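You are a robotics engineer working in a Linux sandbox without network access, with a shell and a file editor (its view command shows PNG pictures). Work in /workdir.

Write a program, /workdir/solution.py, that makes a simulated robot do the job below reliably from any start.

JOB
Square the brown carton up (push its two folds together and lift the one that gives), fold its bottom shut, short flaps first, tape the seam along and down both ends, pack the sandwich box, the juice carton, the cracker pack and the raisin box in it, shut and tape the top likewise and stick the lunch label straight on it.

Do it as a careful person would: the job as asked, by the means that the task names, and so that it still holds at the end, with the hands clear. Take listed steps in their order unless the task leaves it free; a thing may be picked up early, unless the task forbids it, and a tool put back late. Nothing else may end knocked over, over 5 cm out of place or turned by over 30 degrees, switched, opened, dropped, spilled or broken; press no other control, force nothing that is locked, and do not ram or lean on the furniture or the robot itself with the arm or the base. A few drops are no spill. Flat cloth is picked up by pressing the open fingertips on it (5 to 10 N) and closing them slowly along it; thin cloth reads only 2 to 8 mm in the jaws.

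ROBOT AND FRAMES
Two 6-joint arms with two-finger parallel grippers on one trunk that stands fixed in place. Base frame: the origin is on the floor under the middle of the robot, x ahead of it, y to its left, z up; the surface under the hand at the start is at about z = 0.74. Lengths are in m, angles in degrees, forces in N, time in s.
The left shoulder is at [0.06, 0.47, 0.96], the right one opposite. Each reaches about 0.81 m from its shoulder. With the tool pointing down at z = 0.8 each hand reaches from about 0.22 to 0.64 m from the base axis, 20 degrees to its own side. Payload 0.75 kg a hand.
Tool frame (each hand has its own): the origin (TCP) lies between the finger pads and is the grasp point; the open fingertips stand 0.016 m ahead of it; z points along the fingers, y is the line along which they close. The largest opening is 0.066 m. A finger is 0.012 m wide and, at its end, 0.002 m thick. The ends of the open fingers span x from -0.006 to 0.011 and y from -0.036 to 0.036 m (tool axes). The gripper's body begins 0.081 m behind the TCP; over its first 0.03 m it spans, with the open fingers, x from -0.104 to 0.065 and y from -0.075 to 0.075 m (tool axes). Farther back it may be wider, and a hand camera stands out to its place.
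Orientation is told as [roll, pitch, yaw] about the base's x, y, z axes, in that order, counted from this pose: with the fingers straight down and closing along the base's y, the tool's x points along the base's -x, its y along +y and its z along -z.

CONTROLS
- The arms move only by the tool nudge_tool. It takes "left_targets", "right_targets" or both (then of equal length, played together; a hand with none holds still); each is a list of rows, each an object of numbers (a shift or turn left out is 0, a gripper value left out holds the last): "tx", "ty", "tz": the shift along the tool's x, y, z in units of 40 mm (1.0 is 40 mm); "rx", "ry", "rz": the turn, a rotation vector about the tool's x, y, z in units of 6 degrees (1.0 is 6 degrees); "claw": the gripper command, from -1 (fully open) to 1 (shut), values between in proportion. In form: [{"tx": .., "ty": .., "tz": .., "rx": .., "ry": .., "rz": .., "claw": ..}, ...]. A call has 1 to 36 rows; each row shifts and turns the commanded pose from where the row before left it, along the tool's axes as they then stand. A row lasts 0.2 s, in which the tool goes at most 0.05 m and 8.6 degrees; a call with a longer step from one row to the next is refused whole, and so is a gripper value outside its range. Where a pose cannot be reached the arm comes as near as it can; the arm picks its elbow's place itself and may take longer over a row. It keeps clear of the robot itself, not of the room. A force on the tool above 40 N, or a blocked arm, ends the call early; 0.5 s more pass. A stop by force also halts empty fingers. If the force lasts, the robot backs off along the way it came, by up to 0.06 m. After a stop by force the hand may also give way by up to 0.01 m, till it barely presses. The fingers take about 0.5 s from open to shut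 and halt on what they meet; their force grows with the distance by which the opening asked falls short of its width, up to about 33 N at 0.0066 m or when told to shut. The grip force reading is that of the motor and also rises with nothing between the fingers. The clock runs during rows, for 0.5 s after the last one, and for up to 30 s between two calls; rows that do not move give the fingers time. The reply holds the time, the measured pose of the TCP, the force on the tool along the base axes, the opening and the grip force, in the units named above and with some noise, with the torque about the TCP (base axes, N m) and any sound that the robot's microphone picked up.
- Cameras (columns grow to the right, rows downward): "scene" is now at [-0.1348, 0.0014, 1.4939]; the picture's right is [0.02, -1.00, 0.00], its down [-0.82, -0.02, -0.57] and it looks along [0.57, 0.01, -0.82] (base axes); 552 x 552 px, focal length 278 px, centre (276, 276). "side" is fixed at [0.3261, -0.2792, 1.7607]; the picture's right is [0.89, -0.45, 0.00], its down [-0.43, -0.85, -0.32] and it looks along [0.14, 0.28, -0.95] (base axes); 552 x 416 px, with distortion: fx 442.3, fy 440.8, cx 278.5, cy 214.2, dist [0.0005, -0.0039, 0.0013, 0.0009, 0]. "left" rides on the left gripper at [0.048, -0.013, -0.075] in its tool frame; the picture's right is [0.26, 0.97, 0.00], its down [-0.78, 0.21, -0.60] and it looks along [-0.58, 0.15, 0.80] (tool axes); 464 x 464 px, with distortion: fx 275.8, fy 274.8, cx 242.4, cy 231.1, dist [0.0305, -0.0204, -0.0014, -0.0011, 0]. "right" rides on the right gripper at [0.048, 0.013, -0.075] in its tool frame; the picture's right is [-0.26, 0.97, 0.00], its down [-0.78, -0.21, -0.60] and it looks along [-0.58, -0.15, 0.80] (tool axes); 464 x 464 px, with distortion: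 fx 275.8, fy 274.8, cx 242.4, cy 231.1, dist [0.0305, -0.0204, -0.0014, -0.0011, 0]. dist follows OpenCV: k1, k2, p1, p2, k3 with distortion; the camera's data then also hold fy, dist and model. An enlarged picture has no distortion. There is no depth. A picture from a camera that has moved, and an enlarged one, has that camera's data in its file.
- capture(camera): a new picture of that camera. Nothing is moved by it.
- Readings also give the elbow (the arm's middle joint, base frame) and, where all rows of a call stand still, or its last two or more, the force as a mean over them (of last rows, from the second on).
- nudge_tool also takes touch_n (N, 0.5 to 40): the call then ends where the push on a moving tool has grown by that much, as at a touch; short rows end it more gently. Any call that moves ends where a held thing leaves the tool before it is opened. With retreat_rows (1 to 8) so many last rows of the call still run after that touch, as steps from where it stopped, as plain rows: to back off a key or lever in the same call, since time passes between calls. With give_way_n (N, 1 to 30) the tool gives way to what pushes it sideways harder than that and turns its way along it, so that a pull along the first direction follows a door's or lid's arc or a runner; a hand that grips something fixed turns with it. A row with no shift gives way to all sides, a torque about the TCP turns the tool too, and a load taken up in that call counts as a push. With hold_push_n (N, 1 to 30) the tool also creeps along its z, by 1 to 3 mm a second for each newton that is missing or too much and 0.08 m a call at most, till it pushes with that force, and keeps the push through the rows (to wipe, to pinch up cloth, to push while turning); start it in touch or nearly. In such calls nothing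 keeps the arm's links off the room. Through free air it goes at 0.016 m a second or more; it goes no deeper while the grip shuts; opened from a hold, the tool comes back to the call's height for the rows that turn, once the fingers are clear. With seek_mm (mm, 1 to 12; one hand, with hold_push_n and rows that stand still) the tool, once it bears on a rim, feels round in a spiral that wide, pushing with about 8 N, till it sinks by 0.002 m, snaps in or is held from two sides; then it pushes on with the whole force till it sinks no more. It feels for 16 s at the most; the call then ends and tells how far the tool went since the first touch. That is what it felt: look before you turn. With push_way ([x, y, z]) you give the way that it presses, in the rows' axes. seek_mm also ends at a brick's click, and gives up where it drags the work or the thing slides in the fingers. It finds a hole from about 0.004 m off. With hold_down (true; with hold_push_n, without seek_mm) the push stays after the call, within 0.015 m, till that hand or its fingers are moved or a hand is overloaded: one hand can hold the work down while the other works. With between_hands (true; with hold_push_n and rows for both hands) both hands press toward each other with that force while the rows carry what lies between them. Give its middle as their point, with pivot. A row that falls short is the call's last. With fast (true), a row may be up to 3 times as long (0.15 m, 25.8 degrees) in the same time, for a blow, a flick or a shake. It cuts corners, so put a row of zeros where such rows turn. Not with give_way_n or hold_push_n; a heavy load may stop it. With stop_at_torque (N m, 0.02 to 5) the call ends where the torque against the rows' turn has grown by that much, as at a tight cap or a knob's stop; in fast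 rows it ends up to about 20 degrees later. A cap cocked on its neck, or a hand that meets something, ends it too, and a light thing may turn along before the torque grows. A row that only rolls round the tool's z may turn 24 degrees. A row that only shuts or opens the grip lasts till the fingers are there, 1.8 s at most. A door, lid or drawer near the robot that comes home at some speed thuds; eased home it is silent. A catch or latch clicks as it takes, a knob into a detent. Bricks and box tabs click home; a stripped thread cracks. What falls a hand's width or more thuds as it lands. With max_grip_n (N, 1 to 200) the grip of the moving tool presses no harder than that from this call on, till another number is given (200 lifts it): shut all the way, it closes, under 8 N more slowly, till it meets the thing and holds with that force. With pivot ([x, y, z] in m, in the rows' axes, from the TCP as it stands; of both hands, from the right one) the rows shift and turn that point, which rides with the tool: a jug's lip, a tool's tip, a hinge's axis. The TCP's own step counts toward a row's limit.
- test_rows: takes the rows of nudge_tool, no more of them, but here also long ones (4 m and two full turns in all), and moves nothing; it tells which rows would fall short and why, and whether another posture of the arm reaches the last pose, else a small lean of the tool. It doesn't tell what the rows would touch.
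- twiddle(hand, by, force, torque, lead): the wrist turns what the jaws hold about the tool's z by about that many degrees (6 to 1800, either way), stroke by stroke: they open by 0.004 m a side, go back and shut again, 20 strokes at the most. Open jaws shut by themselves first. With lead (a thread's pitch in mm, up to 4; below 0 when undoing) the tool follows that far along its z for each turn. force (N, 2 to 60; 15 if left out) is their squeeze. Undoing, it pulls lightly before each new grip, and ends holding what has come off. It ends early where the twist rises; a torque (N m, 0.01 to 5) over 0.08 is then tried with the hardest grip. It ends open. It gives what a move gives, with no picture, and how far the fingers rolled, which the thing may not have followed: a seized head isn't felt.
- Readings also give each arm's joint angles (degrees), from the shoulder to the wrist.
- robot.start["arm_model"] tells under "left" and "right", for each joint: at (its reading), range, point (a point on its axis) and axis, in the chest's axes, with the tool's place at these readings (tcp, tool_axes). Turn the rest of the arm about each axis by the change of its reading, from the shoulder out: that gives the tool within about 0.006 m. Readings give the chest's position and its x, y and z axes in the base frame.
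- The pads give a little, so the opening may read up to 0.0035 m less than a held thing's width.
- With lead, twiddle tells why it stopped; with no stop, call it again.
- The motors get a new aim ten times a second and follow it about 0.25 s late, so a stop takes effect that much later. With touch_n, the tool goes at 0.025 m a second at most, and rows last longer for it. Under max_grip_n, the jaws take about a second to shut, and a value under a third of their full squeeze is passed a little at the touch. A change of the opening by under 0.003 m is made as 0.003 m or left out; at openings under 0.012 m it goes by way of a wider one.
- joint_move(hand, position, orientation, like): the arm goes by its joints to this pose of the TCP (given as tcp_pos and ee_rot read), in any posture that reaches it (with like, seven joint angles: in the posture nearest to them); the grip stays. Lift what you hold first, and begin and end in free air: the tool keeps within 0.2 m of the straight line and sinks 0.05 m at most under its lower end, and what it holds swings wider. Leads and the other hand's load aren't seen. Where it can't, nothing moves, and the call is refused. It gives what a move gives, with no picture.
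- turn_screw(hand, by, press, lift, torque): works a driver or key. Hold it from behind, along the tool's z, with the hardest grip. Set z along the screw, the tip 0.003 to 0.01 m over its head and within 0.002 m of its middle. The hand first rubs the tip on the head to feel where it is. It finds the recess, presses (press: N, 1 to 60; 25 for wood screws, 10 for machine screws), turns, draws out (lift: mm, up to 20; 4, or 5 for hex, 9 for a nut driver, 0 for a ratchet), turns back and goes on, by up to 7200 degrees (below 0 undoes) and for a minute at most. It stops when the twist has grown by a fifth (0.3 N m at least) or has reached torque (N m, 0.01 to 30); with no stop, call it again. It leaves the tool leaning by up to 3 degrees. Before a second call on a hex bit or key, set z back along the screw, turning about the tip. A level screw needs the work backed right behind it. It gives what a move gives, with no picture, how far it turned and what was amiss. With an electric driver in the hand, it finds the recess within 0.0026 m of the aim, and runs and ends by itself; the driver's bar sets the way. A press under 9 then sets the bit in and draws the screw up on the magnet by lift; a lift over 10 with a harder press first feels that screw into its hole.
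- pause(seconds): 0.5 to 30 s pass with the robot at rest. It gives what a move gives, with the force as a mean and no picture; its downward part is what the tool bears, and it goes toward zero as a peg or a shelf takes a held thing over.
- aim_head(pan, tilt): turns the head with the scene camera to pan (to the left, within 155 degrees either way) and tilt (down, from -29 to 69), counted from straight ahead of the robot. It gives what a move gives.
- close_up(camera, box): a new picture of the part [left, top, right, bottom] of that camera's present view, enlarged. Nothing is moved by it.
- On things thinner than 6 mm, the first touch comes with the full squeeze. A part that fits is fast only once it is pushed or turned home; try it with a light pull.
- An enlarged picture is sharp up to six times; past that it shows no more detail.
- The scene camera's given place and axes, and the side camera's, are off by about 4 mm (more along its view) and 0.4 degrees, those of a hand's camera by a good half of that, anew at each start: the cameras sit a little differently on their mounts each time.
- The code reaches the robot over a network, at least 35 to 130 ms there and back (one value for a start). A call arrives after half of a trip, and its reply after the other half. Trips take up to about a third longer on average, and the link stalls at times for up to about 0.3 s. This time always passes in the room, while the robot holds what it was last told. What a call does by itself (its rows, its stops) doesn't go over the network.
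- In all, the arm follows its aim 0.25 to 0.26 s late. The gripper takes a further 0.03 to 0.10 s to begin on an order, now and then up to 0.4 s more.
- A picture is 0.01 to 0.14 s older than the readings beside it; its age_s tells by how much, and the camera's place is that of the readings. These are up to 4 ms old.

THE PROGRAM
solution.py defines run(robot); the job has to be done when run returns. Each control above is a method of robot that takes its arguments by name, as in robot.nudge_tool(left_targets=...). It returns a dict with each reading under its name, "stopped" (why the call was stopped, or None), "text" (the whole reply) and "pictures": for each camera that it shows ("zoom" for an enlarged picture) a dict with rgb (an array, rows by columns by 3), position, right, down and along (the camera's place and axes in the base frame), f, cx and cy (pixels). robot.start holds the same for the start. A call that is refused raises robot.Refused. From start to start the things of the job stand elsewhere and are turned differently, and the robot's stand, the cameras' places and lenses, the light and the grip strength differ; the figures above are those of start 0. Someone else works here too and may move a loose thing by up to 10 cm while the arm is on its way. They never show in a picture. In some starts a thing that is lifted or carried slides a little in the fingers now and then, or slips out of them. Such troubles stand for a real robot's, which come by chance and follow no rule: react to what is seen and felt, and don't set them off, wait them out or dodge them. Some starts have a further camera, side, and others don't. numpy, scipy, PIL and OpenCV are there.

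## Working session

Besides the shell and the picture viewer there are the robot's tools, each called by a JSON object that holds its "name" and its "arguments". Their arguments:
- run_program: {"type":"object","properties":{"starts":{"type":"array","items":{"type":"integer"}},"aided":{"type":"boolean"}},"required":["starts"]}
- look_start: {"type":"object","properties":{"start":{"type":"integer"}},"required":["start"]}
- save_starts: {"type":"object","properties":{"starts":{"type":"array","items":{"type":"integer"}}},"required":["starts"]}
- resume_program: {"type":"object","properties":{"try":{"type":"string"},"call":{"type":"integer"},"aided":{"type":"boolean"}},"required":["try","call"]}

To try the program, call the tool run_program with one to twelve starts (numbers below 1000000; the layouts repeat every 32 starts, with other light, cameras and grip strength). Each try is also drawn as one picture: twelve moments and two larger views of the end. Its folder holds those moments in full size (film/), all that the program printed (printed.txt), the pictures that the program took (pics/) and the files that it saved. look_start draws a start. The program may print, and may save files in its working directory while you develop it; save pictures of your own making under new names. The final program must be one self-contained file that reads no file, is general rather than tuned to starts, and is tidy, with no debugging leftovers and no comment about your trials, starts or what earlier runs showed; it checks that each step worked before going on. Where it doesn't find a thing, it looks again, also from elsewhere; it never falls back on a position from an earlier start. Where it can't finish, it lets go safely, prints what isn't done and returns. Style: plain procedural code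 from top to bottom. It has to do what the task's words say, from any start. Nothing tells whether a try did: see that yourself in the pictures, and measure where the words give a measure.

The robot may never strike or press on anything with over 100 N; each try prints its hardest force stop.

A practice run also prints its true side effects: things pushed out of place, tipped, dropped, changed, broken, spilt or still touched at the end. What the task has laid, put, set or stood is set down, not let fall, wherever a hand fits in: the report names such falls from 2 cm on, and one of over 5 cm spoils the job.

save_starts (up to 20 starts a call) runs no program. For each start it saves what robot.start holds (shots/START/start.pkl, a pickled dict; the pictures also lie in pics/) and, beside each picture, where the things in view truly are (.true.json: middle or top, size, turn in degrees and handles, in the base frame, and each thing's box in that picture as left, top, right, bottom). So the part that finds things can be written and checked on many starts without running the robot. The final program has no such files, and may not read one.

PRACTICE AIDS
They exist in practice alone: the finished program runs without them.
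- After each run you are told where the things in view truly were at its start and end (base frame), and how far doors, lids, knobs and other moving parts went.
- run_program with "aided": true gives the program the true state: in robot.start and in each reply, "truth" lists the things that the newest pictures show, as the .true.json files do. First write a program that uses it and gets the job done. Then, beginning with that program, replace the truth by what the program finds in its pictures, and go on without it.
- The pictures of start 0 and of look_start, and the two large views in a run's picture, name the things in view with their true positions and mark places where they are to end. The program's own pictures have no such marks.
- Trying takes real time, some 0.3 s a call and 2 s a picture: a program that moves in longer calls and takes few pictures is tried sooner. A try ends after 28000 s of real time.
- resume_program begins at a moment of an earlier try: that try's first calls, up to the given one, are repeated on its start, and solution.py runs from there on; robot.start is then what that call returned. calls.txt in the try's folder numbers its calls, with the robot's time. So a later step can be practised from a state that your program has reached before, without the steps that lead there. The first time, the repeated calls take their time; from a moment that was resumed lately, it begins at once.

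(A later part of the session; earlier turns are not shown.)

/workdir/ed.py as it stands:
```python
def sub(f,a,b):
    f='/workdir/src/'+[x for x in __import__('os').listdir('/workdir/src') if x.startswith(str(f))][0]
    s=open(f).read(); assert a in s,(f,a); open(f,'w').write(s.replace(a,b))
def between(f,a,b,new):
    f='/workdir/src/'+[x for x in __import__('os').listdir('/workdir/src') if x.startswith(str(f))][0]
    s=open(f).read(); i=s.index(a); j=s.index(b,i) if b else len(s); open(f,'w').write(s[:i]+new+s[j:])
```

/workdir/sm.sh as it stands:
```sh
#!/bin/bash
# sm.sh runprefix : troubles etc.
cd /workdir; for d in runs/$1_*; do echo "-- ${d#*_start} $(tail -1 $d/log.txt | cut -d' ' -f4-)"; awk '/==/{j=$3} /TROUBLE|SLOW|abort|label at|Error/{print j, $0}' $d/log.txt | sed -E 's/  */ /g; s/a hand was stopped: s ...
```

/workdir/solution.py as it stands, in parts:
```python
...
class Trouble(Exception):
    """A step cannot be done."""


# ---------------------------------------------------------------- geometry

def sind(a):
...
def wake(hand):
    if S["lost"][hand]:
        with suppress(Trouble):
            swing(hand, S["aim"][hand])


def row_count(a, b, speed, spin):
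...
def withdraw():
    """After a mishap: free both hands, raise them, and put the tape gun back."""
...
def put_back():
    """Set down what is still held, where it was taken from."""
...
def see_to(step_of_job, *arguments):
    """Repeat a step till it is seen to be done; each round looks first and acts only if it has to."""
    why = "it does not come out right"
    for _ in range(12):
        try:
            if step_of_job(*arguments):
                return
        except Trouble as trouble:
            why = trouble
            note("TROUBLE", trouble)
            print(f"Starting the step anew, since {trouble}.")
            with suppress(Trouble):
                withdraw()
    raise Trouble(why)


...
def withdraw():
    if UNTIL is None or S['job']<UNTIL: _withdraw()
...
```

{"name": "run_program", "arguments": {"starts": [128,140,142,143,151,153], "aided": true}}

```text
start 128: the program ran to its end; ended at 1039 s after 561 calls; force stops 1, the hardest at 41 N; side effects: none; picture: runs/111_start128/film.png
truly, at the start (base frame, m): brown carton middle [0.455, -0.082, 0.742], turned -106.0 degrees; sandwich box middle [0.504, 0.152, 0.764], turned -158.0 degrees; brown carton inside top [0.412, -0.07, 0.819], turned -106.0 degrees; juice carton middle [0.475, 0.225, 0.763], turned -158.0 degrees; cracker pack middle [0.448, 0.293, 0.758], turned -158.0 degrees; raisin box middle [0.422, 0.358, 0.755], turned -158.0 degrees; lunch label middle [0.543, -0.368, 0.815], turned -102.0 degrees; lunch tray middle [0.464, 0.253, 0.745], turned -158.0 degrees; brown carton back bottom flap middle [0.328, -0.201, 0.751], turned to 0.0 degrees (shut 90.0, open 0.0); brown carton back wall middle [0.413, -0.226, 0.751], turned to 178.0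 degrees (shut 90.0, open 0.0); brown carton front bottom flap middle [0.37, -0.057, 0.742], turned to 0.0 degrees (shut 90.0, open 0.0); brown carton left bottom flap middle [0.382, -0.029, 0.749], turned to 0.0 degrees (shut 90.0, open 0.0); brown carton left wall middle [0.463, -0.053, 0.749], turned to 2.0 degrees (shut 90.0, open 0.0); brown carton back top flap middle [0.498, -0.251, 0.751], turned to 0.0 degrees (shut 90.0, open 0.0); brown carton front top flap middle [0.54, -0.107, 0.742], turned to 0.0 degrees (shut 90.0, open 0.0); brown carton left top flap middle [0.545, -0.077, 0.749], turned to 0.0 degrees (shut 90.0, open 0.0)
truly, at the end (base frame, m): brown carton middle [0.39, 0.019, 0.792], turned -31.0 degrees; sandwich box middle [0.301, -0.008, 0.767], turned -120.0 degrees; brown carton inside top [0.351, -0.047, 0.748], turned -31.0 degrees; juice carton middle [0.414, -0.07, 0.766], turned -121.0 degrees; cracker pack middle [0.364, -0.031, 0.757], turned -120.0 degrees; raisin box middle [0.374, -0.023, 0.782], turned -121.0 degrees; lunch label middle [0.344, -0.063, 0.845], turned -120.0 degrees; red tape gun middle [0.363, -0.45, 0.769], turned -85.0 degrees; brown carton back wall middle [0.316, -0.115, 0.792], turned to 91.9 degrees (shut 90.0, open 0.0); brown carton back top flap middle [0.336, -0.083, 0.843], turned to 90.2 degrees (shut 90.0, open 0.0); lunch tray middle [0.464, 0.253, 0.745], turned -158.0 degrees
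truly, parts that move: brown carton back bottom flap turns from 90 (shut) to 0 (open) degrees: 0 at the start, 0 to 90.4 on the way, 90 at the end; brown carton back wall turns from 90 (shut) to 0 (open) degrees: 178 at the start, 45 to 178 on the way, 91.9 at the end; brown carton front bottom flap turns from 90 (shut) to 0 (open) degrees: 0 at the start, -1.4 to 90.3 on the way, 90 at the end; brown carton left bottom flap turns from 90 (shut) to 0 (open) degrees: 0 at the start, 0 to 135.5 on the way, 89.7 at the end; brown carton left wall turns from 90 (shut) to 0 (open) degrees: 2 at the start, 2 to 135 on the way, 88.1 at the end; brown carton back top flap turns from 90 (shut) to 0 (open) degrees: 0 at the start, -1.8 to 90.3 on the way, 90.2 at the end; brown carton front top flap turns from 90 (shut) to 0 (open) degrees: 0 at the start, 0 to 90.4 on the way, 90.2 at the end; brown carton left top flap turns from 90 (shut) to 0 (open) degrees: 0 at the start, 0 to 122.2 on the way, 89.9 at the end
Starting the step anew, since a move was cut short (stopped in row 3 (right hand): the force on the tool passed its limit at 41 N (the readings are from after the stop)).
The carton is packed, taped and labelled.

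start 140: the program ran to its end; ended at 1069 s after 548 calls; force stops 0; side effects: none; picture: runs/111_start140/film.png
truly, at the start (base frame, m): brown carton middle [0.436, 0.093, 0.742], turned -92.0 degrees; sandwich box middle [0.323, 0.487, 0.764], turned 45.0 degrees; brown carton inside top [0.391, 0.094, 0.819], turned -92.0 degrees; juice carton middle [0.378, 0.431, 0.763], turned 45.0 degrees; cracker pack middle [0.429, 0.379, 0.758], turned 45.0 degrees; raisin box middle [0.478, 0.329, 0.755], turned 45.0 degrees; lunch label middle [0.448, -0.251, 0.815], turned -96.0 degrees; cane basket middle [0.545, -0.478, 0.76], turned -90.0 degrees; red napkin middle [0.573, -0.495, 0.765], its own corners [[0.52, -0.403, 0.746], [0.52, -0.548, 0.747], [0.6, -0.587, 0.789], [0.634, -0.407, 0.746]], 35% lying open; lunch tray middle [0.399, 0.41, 0.745], turned 45.0 degrees; red tape gun middle [0.315, -0.28, 0.769], turned -92.0 degrees; brown carton left bottom flap middle [0.352, 0.125, 0.748], turned to 0.0 degrees (shut 90.0, open 0.0); label feeder middle [0.474, -0.254, 0.777], turned -96.0 degrees; brown carton front bottom flap middle [0.347, 0.095, 0.742], turned to 0.0 degrees (shut 90.0, open 0.0); brown carton left wall middle [0.437, 0.123, 0.748], turned to 2.0 degrees (shut 90.0, open 0.0); brown carton left top flap middle [0.522, 0.12, 0.748], turned to 0.0 degrees (shut 90.0, open 0.0)
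truly, at the end (base frame, m): brown carton middle [0.373, -0.005, 0.792], turned -33.0 degrees; sandwich box middle [0.277, -0.032, 0.767], turned 57.0 degrees; brown carton inside top [0.331, -0.069, 0.748], turned -33.0 degrees; juice carton middle [0.385, -0.096, 0.766], turned 56.0 degrees; cracker pack middle [0.338, -0.058, 0.757], turned 57.0 degrees; raisin box middle [0.35, -0.043, 0.782], turned 57.0 degrees; lunch label middle [0.319, -0.085, 0.845], turned -124.0 degrees; red tape gun middle [0.311, -0.313, 0.769], turned -83.0 degrees; lunch tray middle [0.399, 0.41, 0.745], turned 45.0 degrees; brown carton back wall middle [0.289, -0.133, 0.792], turned to 90.3 degrees (shut 90.0, open 0.0); brown carton back top flap middle [0.31, -0.102, 0.843], turned to 90.2 degrees (shut 90.0, open 0.0); label feeder middle [0.475, -0.254, 0.777], turned -96.0 degrees; brown carton right top flap middle [0.389, -0.107, 0.839], turned to 89.9 degrees (shut 90.0, open 0.0)
truly, parts that move: brown carton left bottom flap turns from 90 (shut) to 0 (open) degrees: 0 at the start, 0 to 133.3 on the way, 89.7 at the end; brown carton front bottom flap turns from 90 (shut) to 0 (open) degrees: 0 at the start, -2.4 to 90.3 on the way, 90 at the end; brown carton left wall turns from 90 (shut) to 0 (open) degrees: 2 at the start, 2 to 135 on the way, 89.7 at the end; brown carton left top flap turns from 90 (shut) to 0 (open) degrees: 0 at the start, 0 to 125.5 on the way, 89.9 at the end; brown carton back bottom flap turns from 90 (shut) to 0 (open) degrees: 0.5 at the start, 0.4 to 90.4 on the way, 90 at the end; brown carton back wall turns from 90 (shut) to 0 (open) degrees: 178 at the start, 45 to 178 on the way, 90.3 at the end; brown carton front top flap turns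 from 90 (shut) to 0 (open) degrees: 0 at the start, -0.5 to 90.4 on the way, 90.2 at the end; brown carton back top flap turns from 90 (shut) to 0 (open) degrees: 0 at the start, -2.8 to 90.3 on the way, 90.2 at the end
The carton is packed, taped and labelled.

start 142: the program ran to its end; ended at 1103 s after 581 calls; force stops 0; side effects: none; picture: runs/111_start142/film.png
truly, at the start (base frame, m): brown carton middle [0.386, -0.039, 0.742], turned -112.0 degrees; sandwich box middle [0.42, 0.177, 0.764], turned -167.0 degrees; brown carton inside top [0.345, -0.022, 0.818], turned -112.0 degrees; juice carton middle [0.402, 0.253, 0.763], turned -167.0 degrees; cracker pack middle [0.385, 0.324, 0.758], turned -167.0 degrees; raisin box middle [0.369, 0.392, 0.755], turned -167.0 degrees; lunch label middle [0.409, -0.391, 0.815], turned -68.0 degrees; brown carton back wall middle [0.33, -0.178, 0.751], turned to 178.0 degrees (shut 90.0, open 0.0); brown carton left wall middle [0.397, -0.011, 0.748], turned to 2.0 degrees (shut 90.0, open 0.0); brown carton back bottom flap middle [0.248, -0.145, 0.751], turned to 0.0 degrees (shut 90.0, open 0.0); brown carton front bottom flap middle [0.304, -0.006, 0.742], turned to 0.0 degrees (shut 90.0, open 0.0); brown carton left bottom flap middle [0.318, 0.021, 0.748], turned to 0.0 degrees (shut 90.0, open 0.0); brown carton back top flap middle [0.412, -0.211, 0.751], turned to 0.0 degrees (shut 90.0, open 0.0); brown carton front top flap middle [0.468, -0.072, 0.742], turned to 0.0 degrees (shut 90.0, open 0.0); brown carton left top flap middle [0.476, -0.043, 0.748], turned to 0.0 degrees (shut 90.0, open 0.0); lunch tray middle [0.395, 0.282, 0.745], turned -166.0 degrees
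truly, at the end (base frame, m): brown carton middle [0.38, -0.011, 0.792], turned -32.0 degrees; sandwich box middle [0.285, -0.039, 0.767], turned -122.0 degrees; juice carton middle [0.393, -0.103, 0.766], turned -121.0 degrees; cracker pack middle [0.345, -0.066, 0.757], turned -122.0 degrees; raisin box middle [0.355, -0.051, 0.782], turned 58.0 degrees; lunch label middle [0.329, -0.091, 0.845], turned -121.0 degrees; red tape gun middle [0.283, -0.469, 0.769], turned -96.0 degrees; label feeder middle [0.434, -0.381, 0.777], turned -68.0 degrees; lunch tray middle [0.395, 0.282, 0.745], turned -166.0 degrees; brown carton back wall middle [0.299, -0.142, 0.792], turned to 90.9 degrees (shut 90.0, open 0.0); brown carton back top flap middle [0.32, -0.11, 0.843], turned to 90.1 degrees (shut 90.0, open 0.0); brown carton right top flap middle [0.397, -0.114, 0.839], turned to 89.9 degrees (shut 90.0, open 0.0)
truly, parts that move: brown carton back wall turns from 90 (shut) to 0 (open) degrees: 178 at the start, 45.2 to 178 on the way, 90.9 at the end; brown carton left wall turns from 90 (shut) to 0 (open) degrees: 2 at the start, 2 to 134.8 on the way, 89.1 at the end; brown carton back bottom flap turns from 90 (shut) to 0 (open) degrees: 0 at the start, 0 to 90.4 on the way, 90 at the end; brown carton front bottom flap turns from 90 (shut) to 0 (open) degrees: 0 at the start, -1.7 to 90.3 on the way, 90 at the end; brown carton left bottom flap turns from 90 (shut) to 0 (open) degrees: 0 at the start, 0 to 134.7 on the way, 89.7 at the end; brown carton back top flap turns from 90 (shut) to 0 (open) degrees: 0 at the start, -1.3 to 90.3 on the way, 90.1 at the end; brown carton front top flap turns from 90 (shut) to 0 (open) degrees: 0 at the start, 0 to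 90.3 on the way, 90.2 at the end; brown carton left top flap turns from 90 (shut) to 0 (open) degrees: 0 at the start, 0 to 124.1 on the way, 89.9 at the end
The carton is packed, taped and labelled.

start 143: the program ran to its end; ended at 1061 s after 551 calls; force stops 0; side effects: none; picture: runs/111_start143/film.png
truly, at the start (base frame, m): brown carton middle [0.499, 0.062, 0.742], turned -95.0 degrees; sandwich box middle [0.616, 0.325, 0.764], turned -90.0 degrees; brown carton inside top [0.455, 0.065, 0.819], turned -95.0 degrees; juice carton middle [0.538, 0.325, 0.763], turned -90.0 degrees; cracker pack middle [0.465, 0.325, 0.758], turned -90.0 degrees; raisin box middle [0.395, 0.324, 0.755], turned -90.0 degrees; lunch label middle [0.565, -0.333, 0.815], turned -77.0 degrees; brown carton back bottom flap middle [0.397, -0.079, 0.751], turned to 0.0 degrees (shut 90.0, open 0.0); brown carton back wall middle [0.485, -0.088, 0.751], turned to 178.0 degrees (shut 90.0, open 0.0); brown carton front bottom flap middle [0.411, 0.07, 0.742], turned to 0.0 degrees (shut 90.0, open 0.0); brown carton left bottom flap middle [0.417, 0.099, 0.749], turned to 0.0 degrees (shut 90.0, open 0.0); lunch tray middle [0.508, 0.325, 0.745], turned -90.0 degrees; brown carton back top flap middle [0.574, -0.096, 0.751], turned to 0.0 degrees (shut 90.0, open 0.0); brown carton left wall middle [0.502, 0.092, 0.749], turned to 2.0 degrees (shut 90.0, open 0.0); red tape gun middle [0.408, -0.331, 0.769], turned -92.0 degrees; brown carton front top flap middle [0.588, 0.053, 0.742], turned to 0.0 degrees (shut 90.0, open 0.0)
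truly, at the end (base frame, m): brown carton middle [0.392, 0.015, 0.792], turned -27.0 degrees; sandwich box middle [0.303, -0.016, 0.767], turned 59.0 degrees; brown carton inside top [0.357, -0.053, 0.748], turned -27.0 degrees; juice carton middle [0.412, -0.075, 0.766], turned 64.0 degrees; cracker pack middle [0.362, -0.044, 0.757], turned 63.0 degrees; raisin box middle [0.372, -0.029, 0.782], turned -116.0 degrees; lunch label middle [0.351, -0.075, 0.845], turned -117.0 degrees; red tape gun middle [0.392, -0.349, 0.769], turned -72.0 degrees; brown carton back wall middle [0.326, -0.124, 0.792], turned to 91.9 degrees (shut 90.0, open 0.0); brown carton back top flap middle [0.343, -0.09, 0.843], turned to 90.3 degrees (shut 90.0, open 0.0)
truly, parts that move: brown carton back bottom flap turns from 90 (shut) to 0 (open) degrees: 0 at the start, -1.2 to 90.4 on the way, 90 at the end; brown carton back wall turns from 90 (shut) to 0 (open) degrees: 178 at the start, 45 to 178 on the way, 91.9 at the end; brown carton front bottom flap turns from 90 (shut) to 0 (open) degrees: 0 at the start, -1.9 to 90.3 on the way, 90 at the end; brown carton left bottom flap turns from 90 (shut) to 0 (open) degrees: 0 at the start, 0 to 134.7 on the way, 89.7 at the end; brown carton back top flap turns from 90 (shut) to 0 (open) degrees: 0 at the start, -1.6 to 90.3 on the way, 90.3 at the end; brown carton left wall turns from 90 (shut) to 0 (open) degrees: 2 at the start, 2 to 135 on the way, 88.1 at the end; brown carton front top flap turns from 90 (shut) to 0 (open) degrees: 0 at the start, -0.1 to 90.4 on the way, 90.2 at the end; brown carton left top flap turns from 90 (shut) to 0 (open) degrees: 0 at the start, 0 to 122.2 on the way, 89.9 at the end
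The carton is packed, taped and labelled.

start 151: the program ran to its end; ended at 1006 s after 528 calls; force stops 0; side effects: none; picture: runs/111_start151/film.png
truly, at the start (base frame, m): brown carton middle [0.488, 0.184, 0.742], turned -80.0 degrees; sandwich box middle [0.342, 0.429, 0.764], turned 83.0 degrees; brown carton inside top [0.444, 0.177, 0.818], turned -80.0 degrees; juice carton middle [0.419, 0.419, 0.763], turned 83.0 degrees; cracker pack middle [0.491, 0.41, 0.758], turned 83.0 degrees; raisin box middle [0.561, 0.401, 0.755], turned 83.0 degrees; lunch label middle [0.544, -0.273, 0.815], turned -96.0 degrees; brown carton back bottom flap middle [0.425, 0.022, 0.751], turned to 0.0 degrees (shut 90.0, open 0.0); brown carton front bottom flap middle [0.4, 0.17, 0.742], turned to 0.0 degrees (shut 90.0, open 0.0); brown carton left bottom flap middle [0.399, 0.2, 0.748], turned to 0.0 degrees (shut 90.0, open 0.0); brown carton back wall middle [0.512, 0.037, 0.751], turned to 178.0 degrees (shut 90.0, open 0.0); lunch tray middle [0.449, 0.415, 0.745], turned 83.0 degrees; brown carton left wall middle [0.483, 0.214, 0.748], turned to 2.0 degrees (shut 90.0, open 0.0); red tape gun middle [0.363, -0.249, 0.769], turned -101.0 degrees; brown carton back top flap middle [0.6, 0.051, 0.751], turned to 0.0 degrees (shut 90.0, open 0.0); brown carton front top flap middle [0.575, 0.199, 0.742], turned to 0.0 degrees (shut 90.0, open 0.0)
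truly, at the end (base frame, m): brown carton middle [0.398, 0.018, 0.792], turned -30.0 degrees; sandwich box middle [0.308, -0.012, 0.767], turned 58.0 degrees; brown carton inside top [0.36, -0.049, 0.748], turned -30.0 degrees; juice carton middle [0.419, -0.074, 0.766], turned 60.0 degrees; cracker pack middle [0.369, -0.04, 0.757], turned 60.0 degrees; raisin box middle [0.377, -0.024, 0.782], turned 61.0 degrees; lunch label middle [0.354, -0.066, 0.845], turned -120.0 degrees; red tape gun middle [0.342, -0.28, 0.769], turned -81.0 degrees; lunch tray middle [0.449, 0.415, 0.745], turned 82.0 degrees; brown carton back wall middle [0.327, -0.118, 0.792], turned to 92.4 degrees (shut 90.0, open 0.0); brown carton back top flap middle [0.346, -0.085, 0.843], turned to 90.2 degrees (shut 90.0, open 0.0)
truly, parts that move: brown carton back bottom flap turns from 90 (shut) to 0 (open) degrees: 0 at the start, 0 to 90.4 on the way, 90 at the end; brown carton front bottom flap turns from 90 (shut) to 0 (open) degrees: 0 at the start, -1.4 to 90.3 on the way, 90 at the end; brown carton left bottom flap turns from 90 (shut) to 0 (open) degrees: 0 at the start, 0 to 135.2 on the way, 89.7 at the end; brown carton back wall turns from 90 (shut) to 0 (open) degrees: 178 at the start, 45 to 178 on the way, 92.4 at the end; brown carton left wall turns from 90 (shut) to 0 (open) degrees: 2 at the start, 2 to 135 on the way, 87.6 at the end; brown carton back top flap turns from 90 (shut) to 0 (open) degrees: 0 at the start, -1.4 to 90.3 on the way, 90.2 at the end; brown carton front top flap turns from 90 (shut) to 0 (open) degrees: 0 at the start, -0.3 to 90.4 on the way, 90.2 at the end; brown carton left top flap turns from 90 (shut) to 0 (open) degrees: 0 at the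 start, 0 to 123.4 on the way, 89.9 at the end
The carton is packed, taped and labelled.

start 153: the program ran to its end; ended at 1174 s after 633 calls; force stops 0; side effects: none; picture: runs/111_start153/film.png
truly, at the start (base frame, m): brown carton middle [0.381, 0.02, 0.742], turned -123.0 degrees; sandwich box middle [0.349, 0.23, 0.764], turned 169.0 degrees; brown carton inside top [0.344, 0.044, 0.818], turned -123.0 degrees; juice carton middle [0.364, 0.306, 0.763], turned 169.0 degrees; cracker pack middle [0.377, 0.378, 0.758], turned 169.0 degrees; raisin box middle [0.39, 0.447, 0.755], turned 169.0 degrees; lunch label middle [0.437, -0.301, 0.815], turned -121.0 degrees; lunch tray middle [0.369, 0.336, 0.745], turned 169.0 degrees; brown carton back wall middle [0.299, -0.105, 0.751], turned to 178.0 degrees (shut 90.0, open 0.0); brown carton back bottom flap middle [0.225, -0.057, 0.751], turned to 0.0 degrees (shut 90.0, open 0.0); brown carton left bottom flap middle [0.327, 0.092, 0.748], turned to 0.0 degrees (shut 90.0, open 0.0); teal t-shirt middle [0.658, 0.459, 0.788], its own corners (two of the hem, then the upper outer ends) [[0.666, 0.365, 0.748], [0.639, 0.469, 0.746], [0.787, 0.378, 0.756], [0.598, 0.39, 0.745]], the middle of its top edge [0.69, 0.569, 0.749], 12% lying open; brown carton back top flap middle [0.374, -0.154, 0.751], turned to 0.0 degrees (shut 90.0, open 0.0); brown carton front bottom flap middle [0.307, 0.069, 0.742], turned to 0.0 degrees (shut 90.0, open 0.0); brown carton left wall middle [0.398, 0.045, 0.748], turned to 2.0 degrees (shut 90.0, open 0.0); brown carton front top flap middle [0.456, -0.029, 0.742], turned to 0.0 degrees (shut 90.0, open 0.0)
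truly, at the end (base frame, m): brown carton middle [0.373, -0.001, 0.792], turned -34.0 degrees; sandwich box middle [0.277, -0.029, 0.767], turned -125.0 degrees; juice carton middle [0.383, -0.097, 0.766], turned 55.0 degrees; cracker pack middle [0.341, -0.052, 0.757], turned 54.0 degrees; raisin box middle [0.348, -0.042, 0.782], turned -124.0 degrees; lunch label middle [0.324, -0.08, 0.845], turned -123.0 degrees; red tape gun middle [0.29, -0.363, 0.769], turned -85.0 degrees; lunch tray middle [0.369, 0.336, 0.745], turned 169.0 degrees; label feeder middle [0.459, -0.315, 0.777], turned -122.0 degrees; brown carton back wall middle [0.292, -0.132, 0.792], turned to 92.3 degrees (shut 90.0, open 0.0); brown carton back top flap middle [0.313, -0.1, 0.843], turned to 90.2 degrees (shut 90.0, open 0.0); brown carton right top flap middle [0.389, -0.106, 0.839], turned to 89.9 degrees (shut 90.0, open 0.0); cane basket middle [0.495, -0.528, 0.76], turned -90.0 degrees
truly, parts that move: brown carton back wall turns from 90 (shut) to 0 (open) degrees: 178 at the start, 45 to 178 on the way, 92.3 at the end; brown carton back bottom flap turns from 90 (shut) to 0 (open) degrees: 0 at the start, -0.3 to 90.4 on the way, 90 at the end; brown carton left bottom flap turns from 90 (shut) to 0 (open) degrees: 0 at the start, 0 to 135.9 on the way, 89.7 at the end; brown carton back top flap turns from 90 (shut) to 0 (open) degrees: 0 at the start, -4.2 to 90.3 on the way, 90.2 at the end; brown carton front bottom flap turns from 90 (shut) to 0 (open) degrees: 0 at the start, -1.4 to 90.3 on the way, 90 at the end; brown carton left wall turns from 90 (shut) to 0 (open) degrees: 2 at the start, 2 to 135 on the way, 87.7 at the end; brown carton front top flap turns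 from 90 (shut) to 0 (open) degrees: 0 at the start, 0 to 90.4 on the way, 90.2 at the end; brown carton left top flap turns from 90 (shut) to 0 (open) degrees: 0 at the start, -0.1 to 123.7 on the way, 89.9 at the end
Starting the step anew, since a finger has slipped off its fold.
Starting the step anew, since a move was cut short (stopped in row 1 (left hand): the held thing left the tool).
Starting the step anew, since the raisin box has been moved.
The carton is packed, taped and labelled.
```

```bash
cd /workdir; ./sm.sh 111 | cut -c1-170; grep -B14 -A8 "STOP" runs/111_start128/log.txt | cut -c1-170; grep -B6 -A3 "slipped" runs/111_start153/log.txt | cut -c1-170; grep -h "slid \|== 6\|== 16\|tape \[" runs/111_start14[23]/log.txt | cut -c1-150
```

```text
-- 128 t=1038 cpu=52
1 [105] TROUBLE a move was cut short (stopped in row 3 (right hand): the force on the tool passed its limit at
17 [561] label at [-0.001 -0.017 -0.375] label [ 3. -17. 53.] yaw 1.0 0 [0.844, 0.845] n561
-- 140 t=1068 cpu=54
17 [548] label at [-0.002 -0.02 -0.75 ] label [ -2. -20. 53.] yaw -1.0 0 [0.845, 0.845] n548
-- 142 t=1103 cpu=53
2 [121] TROUBLE astray left [-0.001 0.002 0.008]
17 [581] label at [ 0. -0.017 -0.5 ] label [ -1. -18. 53.] yaw 1.0 0 [0.845, 0.845] n581
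-- 143 t=1060 cpu=47
17 [551] label at [ 0.004 -0.02 -1.375] label [ 4. -22. 53.] yaw 0.0 0 [0.844, 0.845] n551
-- 151 t=1005 cpu=44
17 [528] label at [ 0.001 -0.017 -0.625] label [ 4. -18. 53.] yaw 0.0 0 [0.844, 0.845] n528
-- 153 t=1173 cpu=57
1 [91] TROUBLE a finger has slipped off its fold
9 [338] TROUBLE a move was cut short (stopped in row 1 (left hand): the held thing left the tool)
12 [429] TROUBLE the raisin box has been moved
17 [633] label at [-0. -0.018 2.5 ] label [ 4. -16. 53.] yaw 1.0 0 [0.845, 0.845] n633
[81] place [ 0.    -0.011] 0.710
[81] hold left (-0.02, np.float64(-50.0), 12) 0
[82] hold right (-0.02, np.float64(50.0), 12) 0
[85] confirm [1. 0. 0.] 200
[86]  l p[0.356 0.032 0.767] d[0.4 1.2 1.3] a0.6 F[-1.5  2.7 16.5] w0.066 q[56 42 85  2 40 -9]
[86]  r p[ 0.313 -0.195  0.77 ] d[-1.6 -4.3  1.1] a0.5 F[-4.8 -5.6 24.5] w0.066 q[ 47  22 125  -2  21  18]
[88] lag [-2. -2.] [-3. -1.]
[89] lag [-1. -2.] [-0. -2.]
[93] seen on its side [ 0.35  -0.103] [-102   88    0    0    0    0] 0.010 | m[ 0.352 -0.101  0.746] y-102.0 t0 
[96] room 0.142
[96] here [   0.351   -0.103 -101.511    0.11 ] 118.998
[96] place [   0.35    -0.105 -102.       0.09 ] 74.990
[100] confirm [-1.  0. -0.] 200
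[104] table 2.500 [-7.7  9.4 16.8]
[105] STOP stopped in row 3 (right hand): the force on the tool passed its limit at 41 N (the readings are from after the stop); the commande
[105] TROUBLE a move was cut short (stopped in row 3 (right hand): the force on the tool passed its limit at 41 N (the readings are from after the stop))
[114] seen on its side [ 0.352 -0.103] [-102   90    0    0    0    0] 0.000 | m[ 0.352 -0.101  0.746] y-102.0 t0 
[117] room 0.137
[117] here [   0.351   -0.103 -101.511    0.11 ] 42.185
[117] place [   0.35    -0.105 -102.       0.09 ] 25.150
[121] confirm [1. 0. 0.] 35
[125] table 2.300 [-10.3  11.6  15.1]
[127] table 2.400 [-10.2  -6.9  21.6]
[80] confirm [0. 0. 0.] 0
[84] table 2.000 [-8.7  5.4 11.3]
[88] table 0.900 [-6.8 -8.8 17.4]
[90]  l p[0.448 0.159 0.761] d[1.3 2.1 2.1] a0.2 F[-6.1  3.9  2.8] w0.0 q[32 38 98 28 35 -4]
[90]  r p[ 0.374 -0.179  0.777] d[-0.1 -1.7  0.6] a0.2 F[-5.8 -4.9  2. ] w0.066 q[ 40  24 122  38  11  19]
[91] span -70
[91] TROUBLE a finger has slipped off its fold
[100] seen on its side [ 0.409 -0.014] [-103   88    0    0    0    0] 0.000 | m[ 0.401 -0.009  0.746] y-102.0 t0 
[103] room 0.110
[103] here [   0.409   -0.015 -102.749    0.12 ] 183.619
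[213] == 6 tape_seam bottom up t=444 cpu=24
[285] tape [ 6  8  9 13 16 19 21 23 25 25 27 27 27 26 27 25 24 23 22 19]
[285] tape [26 24 20]
[287] tape [18 17 16]
[451] == 16 tape_seam upright t=884 cpu=46
[523] tape [12  9  7  6  8 10 12 15 17 20 21 22 23 24 24 25 25 25 24 22]
[523] tape [ 9  9 10]
[525] tape [12 11 11]
[69] slid [-0.01  -0.017 20.   ]
[188] == 6 tape_seam bottom up t=387 cpu=18
[248] tape [11 15 18 21 25 29 32 36 38 39 40 41 41 41 41 39 38 38 37 35]
[248] tape [55 52 51]
[250] tape [29 29 28]
[434] == 16 tape_seam upright t=856 cpu=41
[494] tape [ 6  4  5  9 13 16 19 23 26 28 31 33 34 35 37 38 38 38 38 36]
[494] tape [36 32 31]
[496] tape [18 15 13]
```

```bash
cd /workdir && python3 fin.py && python3 -m py_compile solution.py && grep -n "note(\|watch(\|wg(\|open(\|truth\|pickle\|TROUBLE\|tr()\|lab()" solution.py; grep -n "#" solution.py | grep -v "# ---" | cut -c1-170; grep -n -A8 "^def travel" solution.py | tail -3; sed -n '/^def travel/,/^def approach/p' solution.py
```

```text
unused top: ['run']
undefined in views_of {'product'}
undefined in drag_flat {'product'}
undefined in make_room {'product'}
undefined in gun_slide {'product'}
2251 lines; long: []
14:S = {}  # what the program knows: readings, commands, calibration
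116:SAG = vec(0, 0.11, 0.09, 0.5, 0.2, 0.5)  # degrees per N m of the arm's own weight
117:GIVE = vec(0.76, 0.22, 0.24, 0.65, 0.2, 5.5)  # degrees per N m from outside
118:FRICTION = vec(0.08, 0.66, 0.4, 0.14, 0.18, 0.12)  # degrees by which a moving joint trails
392:DECK = vec(0.19, 0, 0.835)  # the front edge of the robot's deck
393:BODY = [((vec(*middle), np.eye(3)), vec(*half)) for middle, half in (  # the robot's deck, its mast and the feet of its arms
396:HOME = {h: vec(0.22, -0.42 * SIDE[h], 1.24) for h in HANDS}  # a place for the wrist that is clear of everything
537:LENS = vec(0.048, 0, -0.075)  # about where a hand's camera sits in its tool frame
750:# the range of hues, and the least saturation at each of them
754:GLARING = {"orange": (44, 0.22, 0.55), "card": (62, 0.18, 0.45)}  # where red is blown out: the highest hue, the range of saturations
857:FLAT = (0.18, TIP)  # half the sides of the flat carton
1117:# Its axes: the origin in the middle of the walls, x along the seam, z toward the end that is being worked on.
1118:# Its numbers: place and yaw, the skew of its short walls, the angles of the two short and the two long flaps at that end.
1120:ON_FLAPS, ON_BOTTOM, ON_SIDE, ON_END = TABLE + vec(0.126, 0.052, 0.079, 0.109)  # heights of the origin
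1121:END, FLANK, LID = 0.109, 0.079, 0.053  # from the origin to a short wall, a long wall and the shut flaps
1122:SHORT_RIM, LONG_RIM = 0.0465, 0.0505  # from the origin to the flaps' hinges
1124:HIDDEN = 0.232  # up to here the robot itself hides the table from its head
1126:EDGES = np.array([(0, 4), (1, 5), (2, 6), (3, 7), (0, 1), (2, 3), (4, 5), (6, 7)])  # the long edges of a plate
1179:        glare = grown(grown(card * own > 0.5, 45), -45) & (min(S["flaps"]) > 75)  # tape and label on a shut carton
1205:    trust = np.r_[0, 0, 0, 1, np.where(start[4:] > 80, 10, 1)]  # shut flaps tend to stay so
1331:    for _ in range(2):  # the arms trail behind under the friction
1405:    firm = min(20, 3.2 / reach)  # a farther arm gives way more
1471:# Half the distance between the clamped walls, the place held on them, the height of the origin while it rolls,
1472:# and how far the hands lean back at first.
1923:    for first, last, aside in ((-0.012, -0.012, 0.012), (-0.024, -0.045, 0.018)):  # the push sways the gun to the right
1972:# Per pack: its place along and across the carton and the height it rests at; how far from its middle it is held;
1973:# the lean of the fingers on it, and its own tilt lengthwise and sideways as it is set down.
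495-        travel(hand, before, grip)
496-        swing(hand, after)
497-    play({hand: [forward(hand, command_for(hand, q)) for q in route(hand, S["aim"][hand], end)]}, {hand: grip}, {})
def travel(hand, end, grip=None):
    """Go through free air to this posture; the wrist passes its stretched posture only at home, by its joints."""
    wake(hand)
    S["push"][hand] = np.zeros(3)
    if S["aim"][hand][4] * end[4] < 0:
        before, after = (np.r_[arm_angles(hand, HOME[hand]), 0, s * 22 * np.sign(end[4]), end[5]] for s in (-1, 1))
        travel(hand, before, grip)
        swing(hand, after)
    play({hand: [forward(hand, command_for(hand, q)) for q in route(hand, S["aim"][hand], end)]}, {hand: grip}, {})
    if norm(pose_of(hand)[0] - aim_of(hand)[0]) > 0.008:
        swing(hand, end)


def approach(hand, poses, grip=None):
```

```bash
cd /workdir && cat > _e.py <<'E'
from ed import *
sub('00','''    """A step cannot be done."""
''','''    """A step cannot be done."""


MISHAPS = (Trouble, ValueError, IndexError, cv2.error)  # a picture that makes no sense can upset the arithmetic
''')
sub('80','''        except Trouble as trouble:
            why = trouble
''','''        except MISHAPS as trouble:
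            why = trouble
''')
sub('80','''            with suppress(Trouble):
                withdraw()
    raise Trouble(why)''','''            with suppress(*MISHAPS):
                withdraw()
    raise Trouble(why)''')
sub('80','''            with suppress(Trouble):
                put_back()
                withdraw()
''','''            for tidy_up in (put_back, withdraw):
                with suppress(*MISHAPS):
                    tidy_up()
''')
E
python3 _e.py && python3 fin.py && python3 -m py_compile solution.py && cp solution.py old/final_2.py && cp -r src old/src_ctx12c && tail -n 62 solution.py
```

```text
unused top: ['run']
undefined in views_of {'product'}
undefined in drag_flat {'product'}
undefined in make_room {'product'}
undefined in gun_slide {'product'}
2254 lines; long: []


def put_back():
    """Set down what is still held, where it was taken from."""
    for hand in list(S["held"]):
        approach(hand, [shifted(S["taken at"], 0.07 * Z), S["taken at"]])
        go(hand, S["taken at"], speed=0.05)
        jaws(hand, min(width_of(hand) + 0.02, 0.066))
        let_go(hand)


def see_to(step_of_job, *arguments):
    """Repeat a step till it is seen to be done; each round looks first and acts only if it has to."""
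    why = "it does not come out right"
    for _ in range(12):
        try:
            if step_of_job(*arguments):
                return
        except MISHAPS as trouble:
            why = trouble
            print(f"Starting the step anew, since {trouble}.")
            with suppress(*MISHAPS):
                withdraw()
    raise Trouble(why)


def get_ready():
    if "carton" not in S:
        calibrate()
    survey()
    return True


JOB = [("find the things", get_ready),
       ("square the carton up", square_up),
       ("stand it bottom up", stand_bottom_up),
       ("fold the short bottom flaps", fold_short_flaps, "bottom up"),
       ("turn it for taping", turn_for_taping, "bottom up"),
       ("fold the long bottom flaps", fold_long_flaps, "bottom up"),
       ("tape the bottom", tape_seam, "bottom up"),
       ("lay it on its end", lay_on_end),
       ("stand it upright", stand_upright),
       *[("pack the " + name, pack, name) for name in PACKS],
       ("fold the short top flaps", fold_short_flaps, "upright"),
       ("turn it for taping", turn_for_taping, "upright"),
       ("fold the long top flaps", fold_long_flaps, "upright"),
       ("tape the top", tape_seam, "upright"),
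       ("stick the label on", stick_label)]


def run(robot):
    begin(robot)
    for k, (_, *step_of_job) in enumerate(JOB):
        try:
            see_to(*step_of_job)
        except Trouble as trouble:
            for tidy_up in (put_back, withdraw):
                with suppress(*MISHAPS):
                    tidy_up()
            print(f"Stopped, since {trouble}. Not done:", "; ".join(name for name, *_ in JOB[k:]))
            return
    print("The carton is packed, taped and labelled" + "".join("; but " + doubt for doubt in S["doubts"]) + ".")
```

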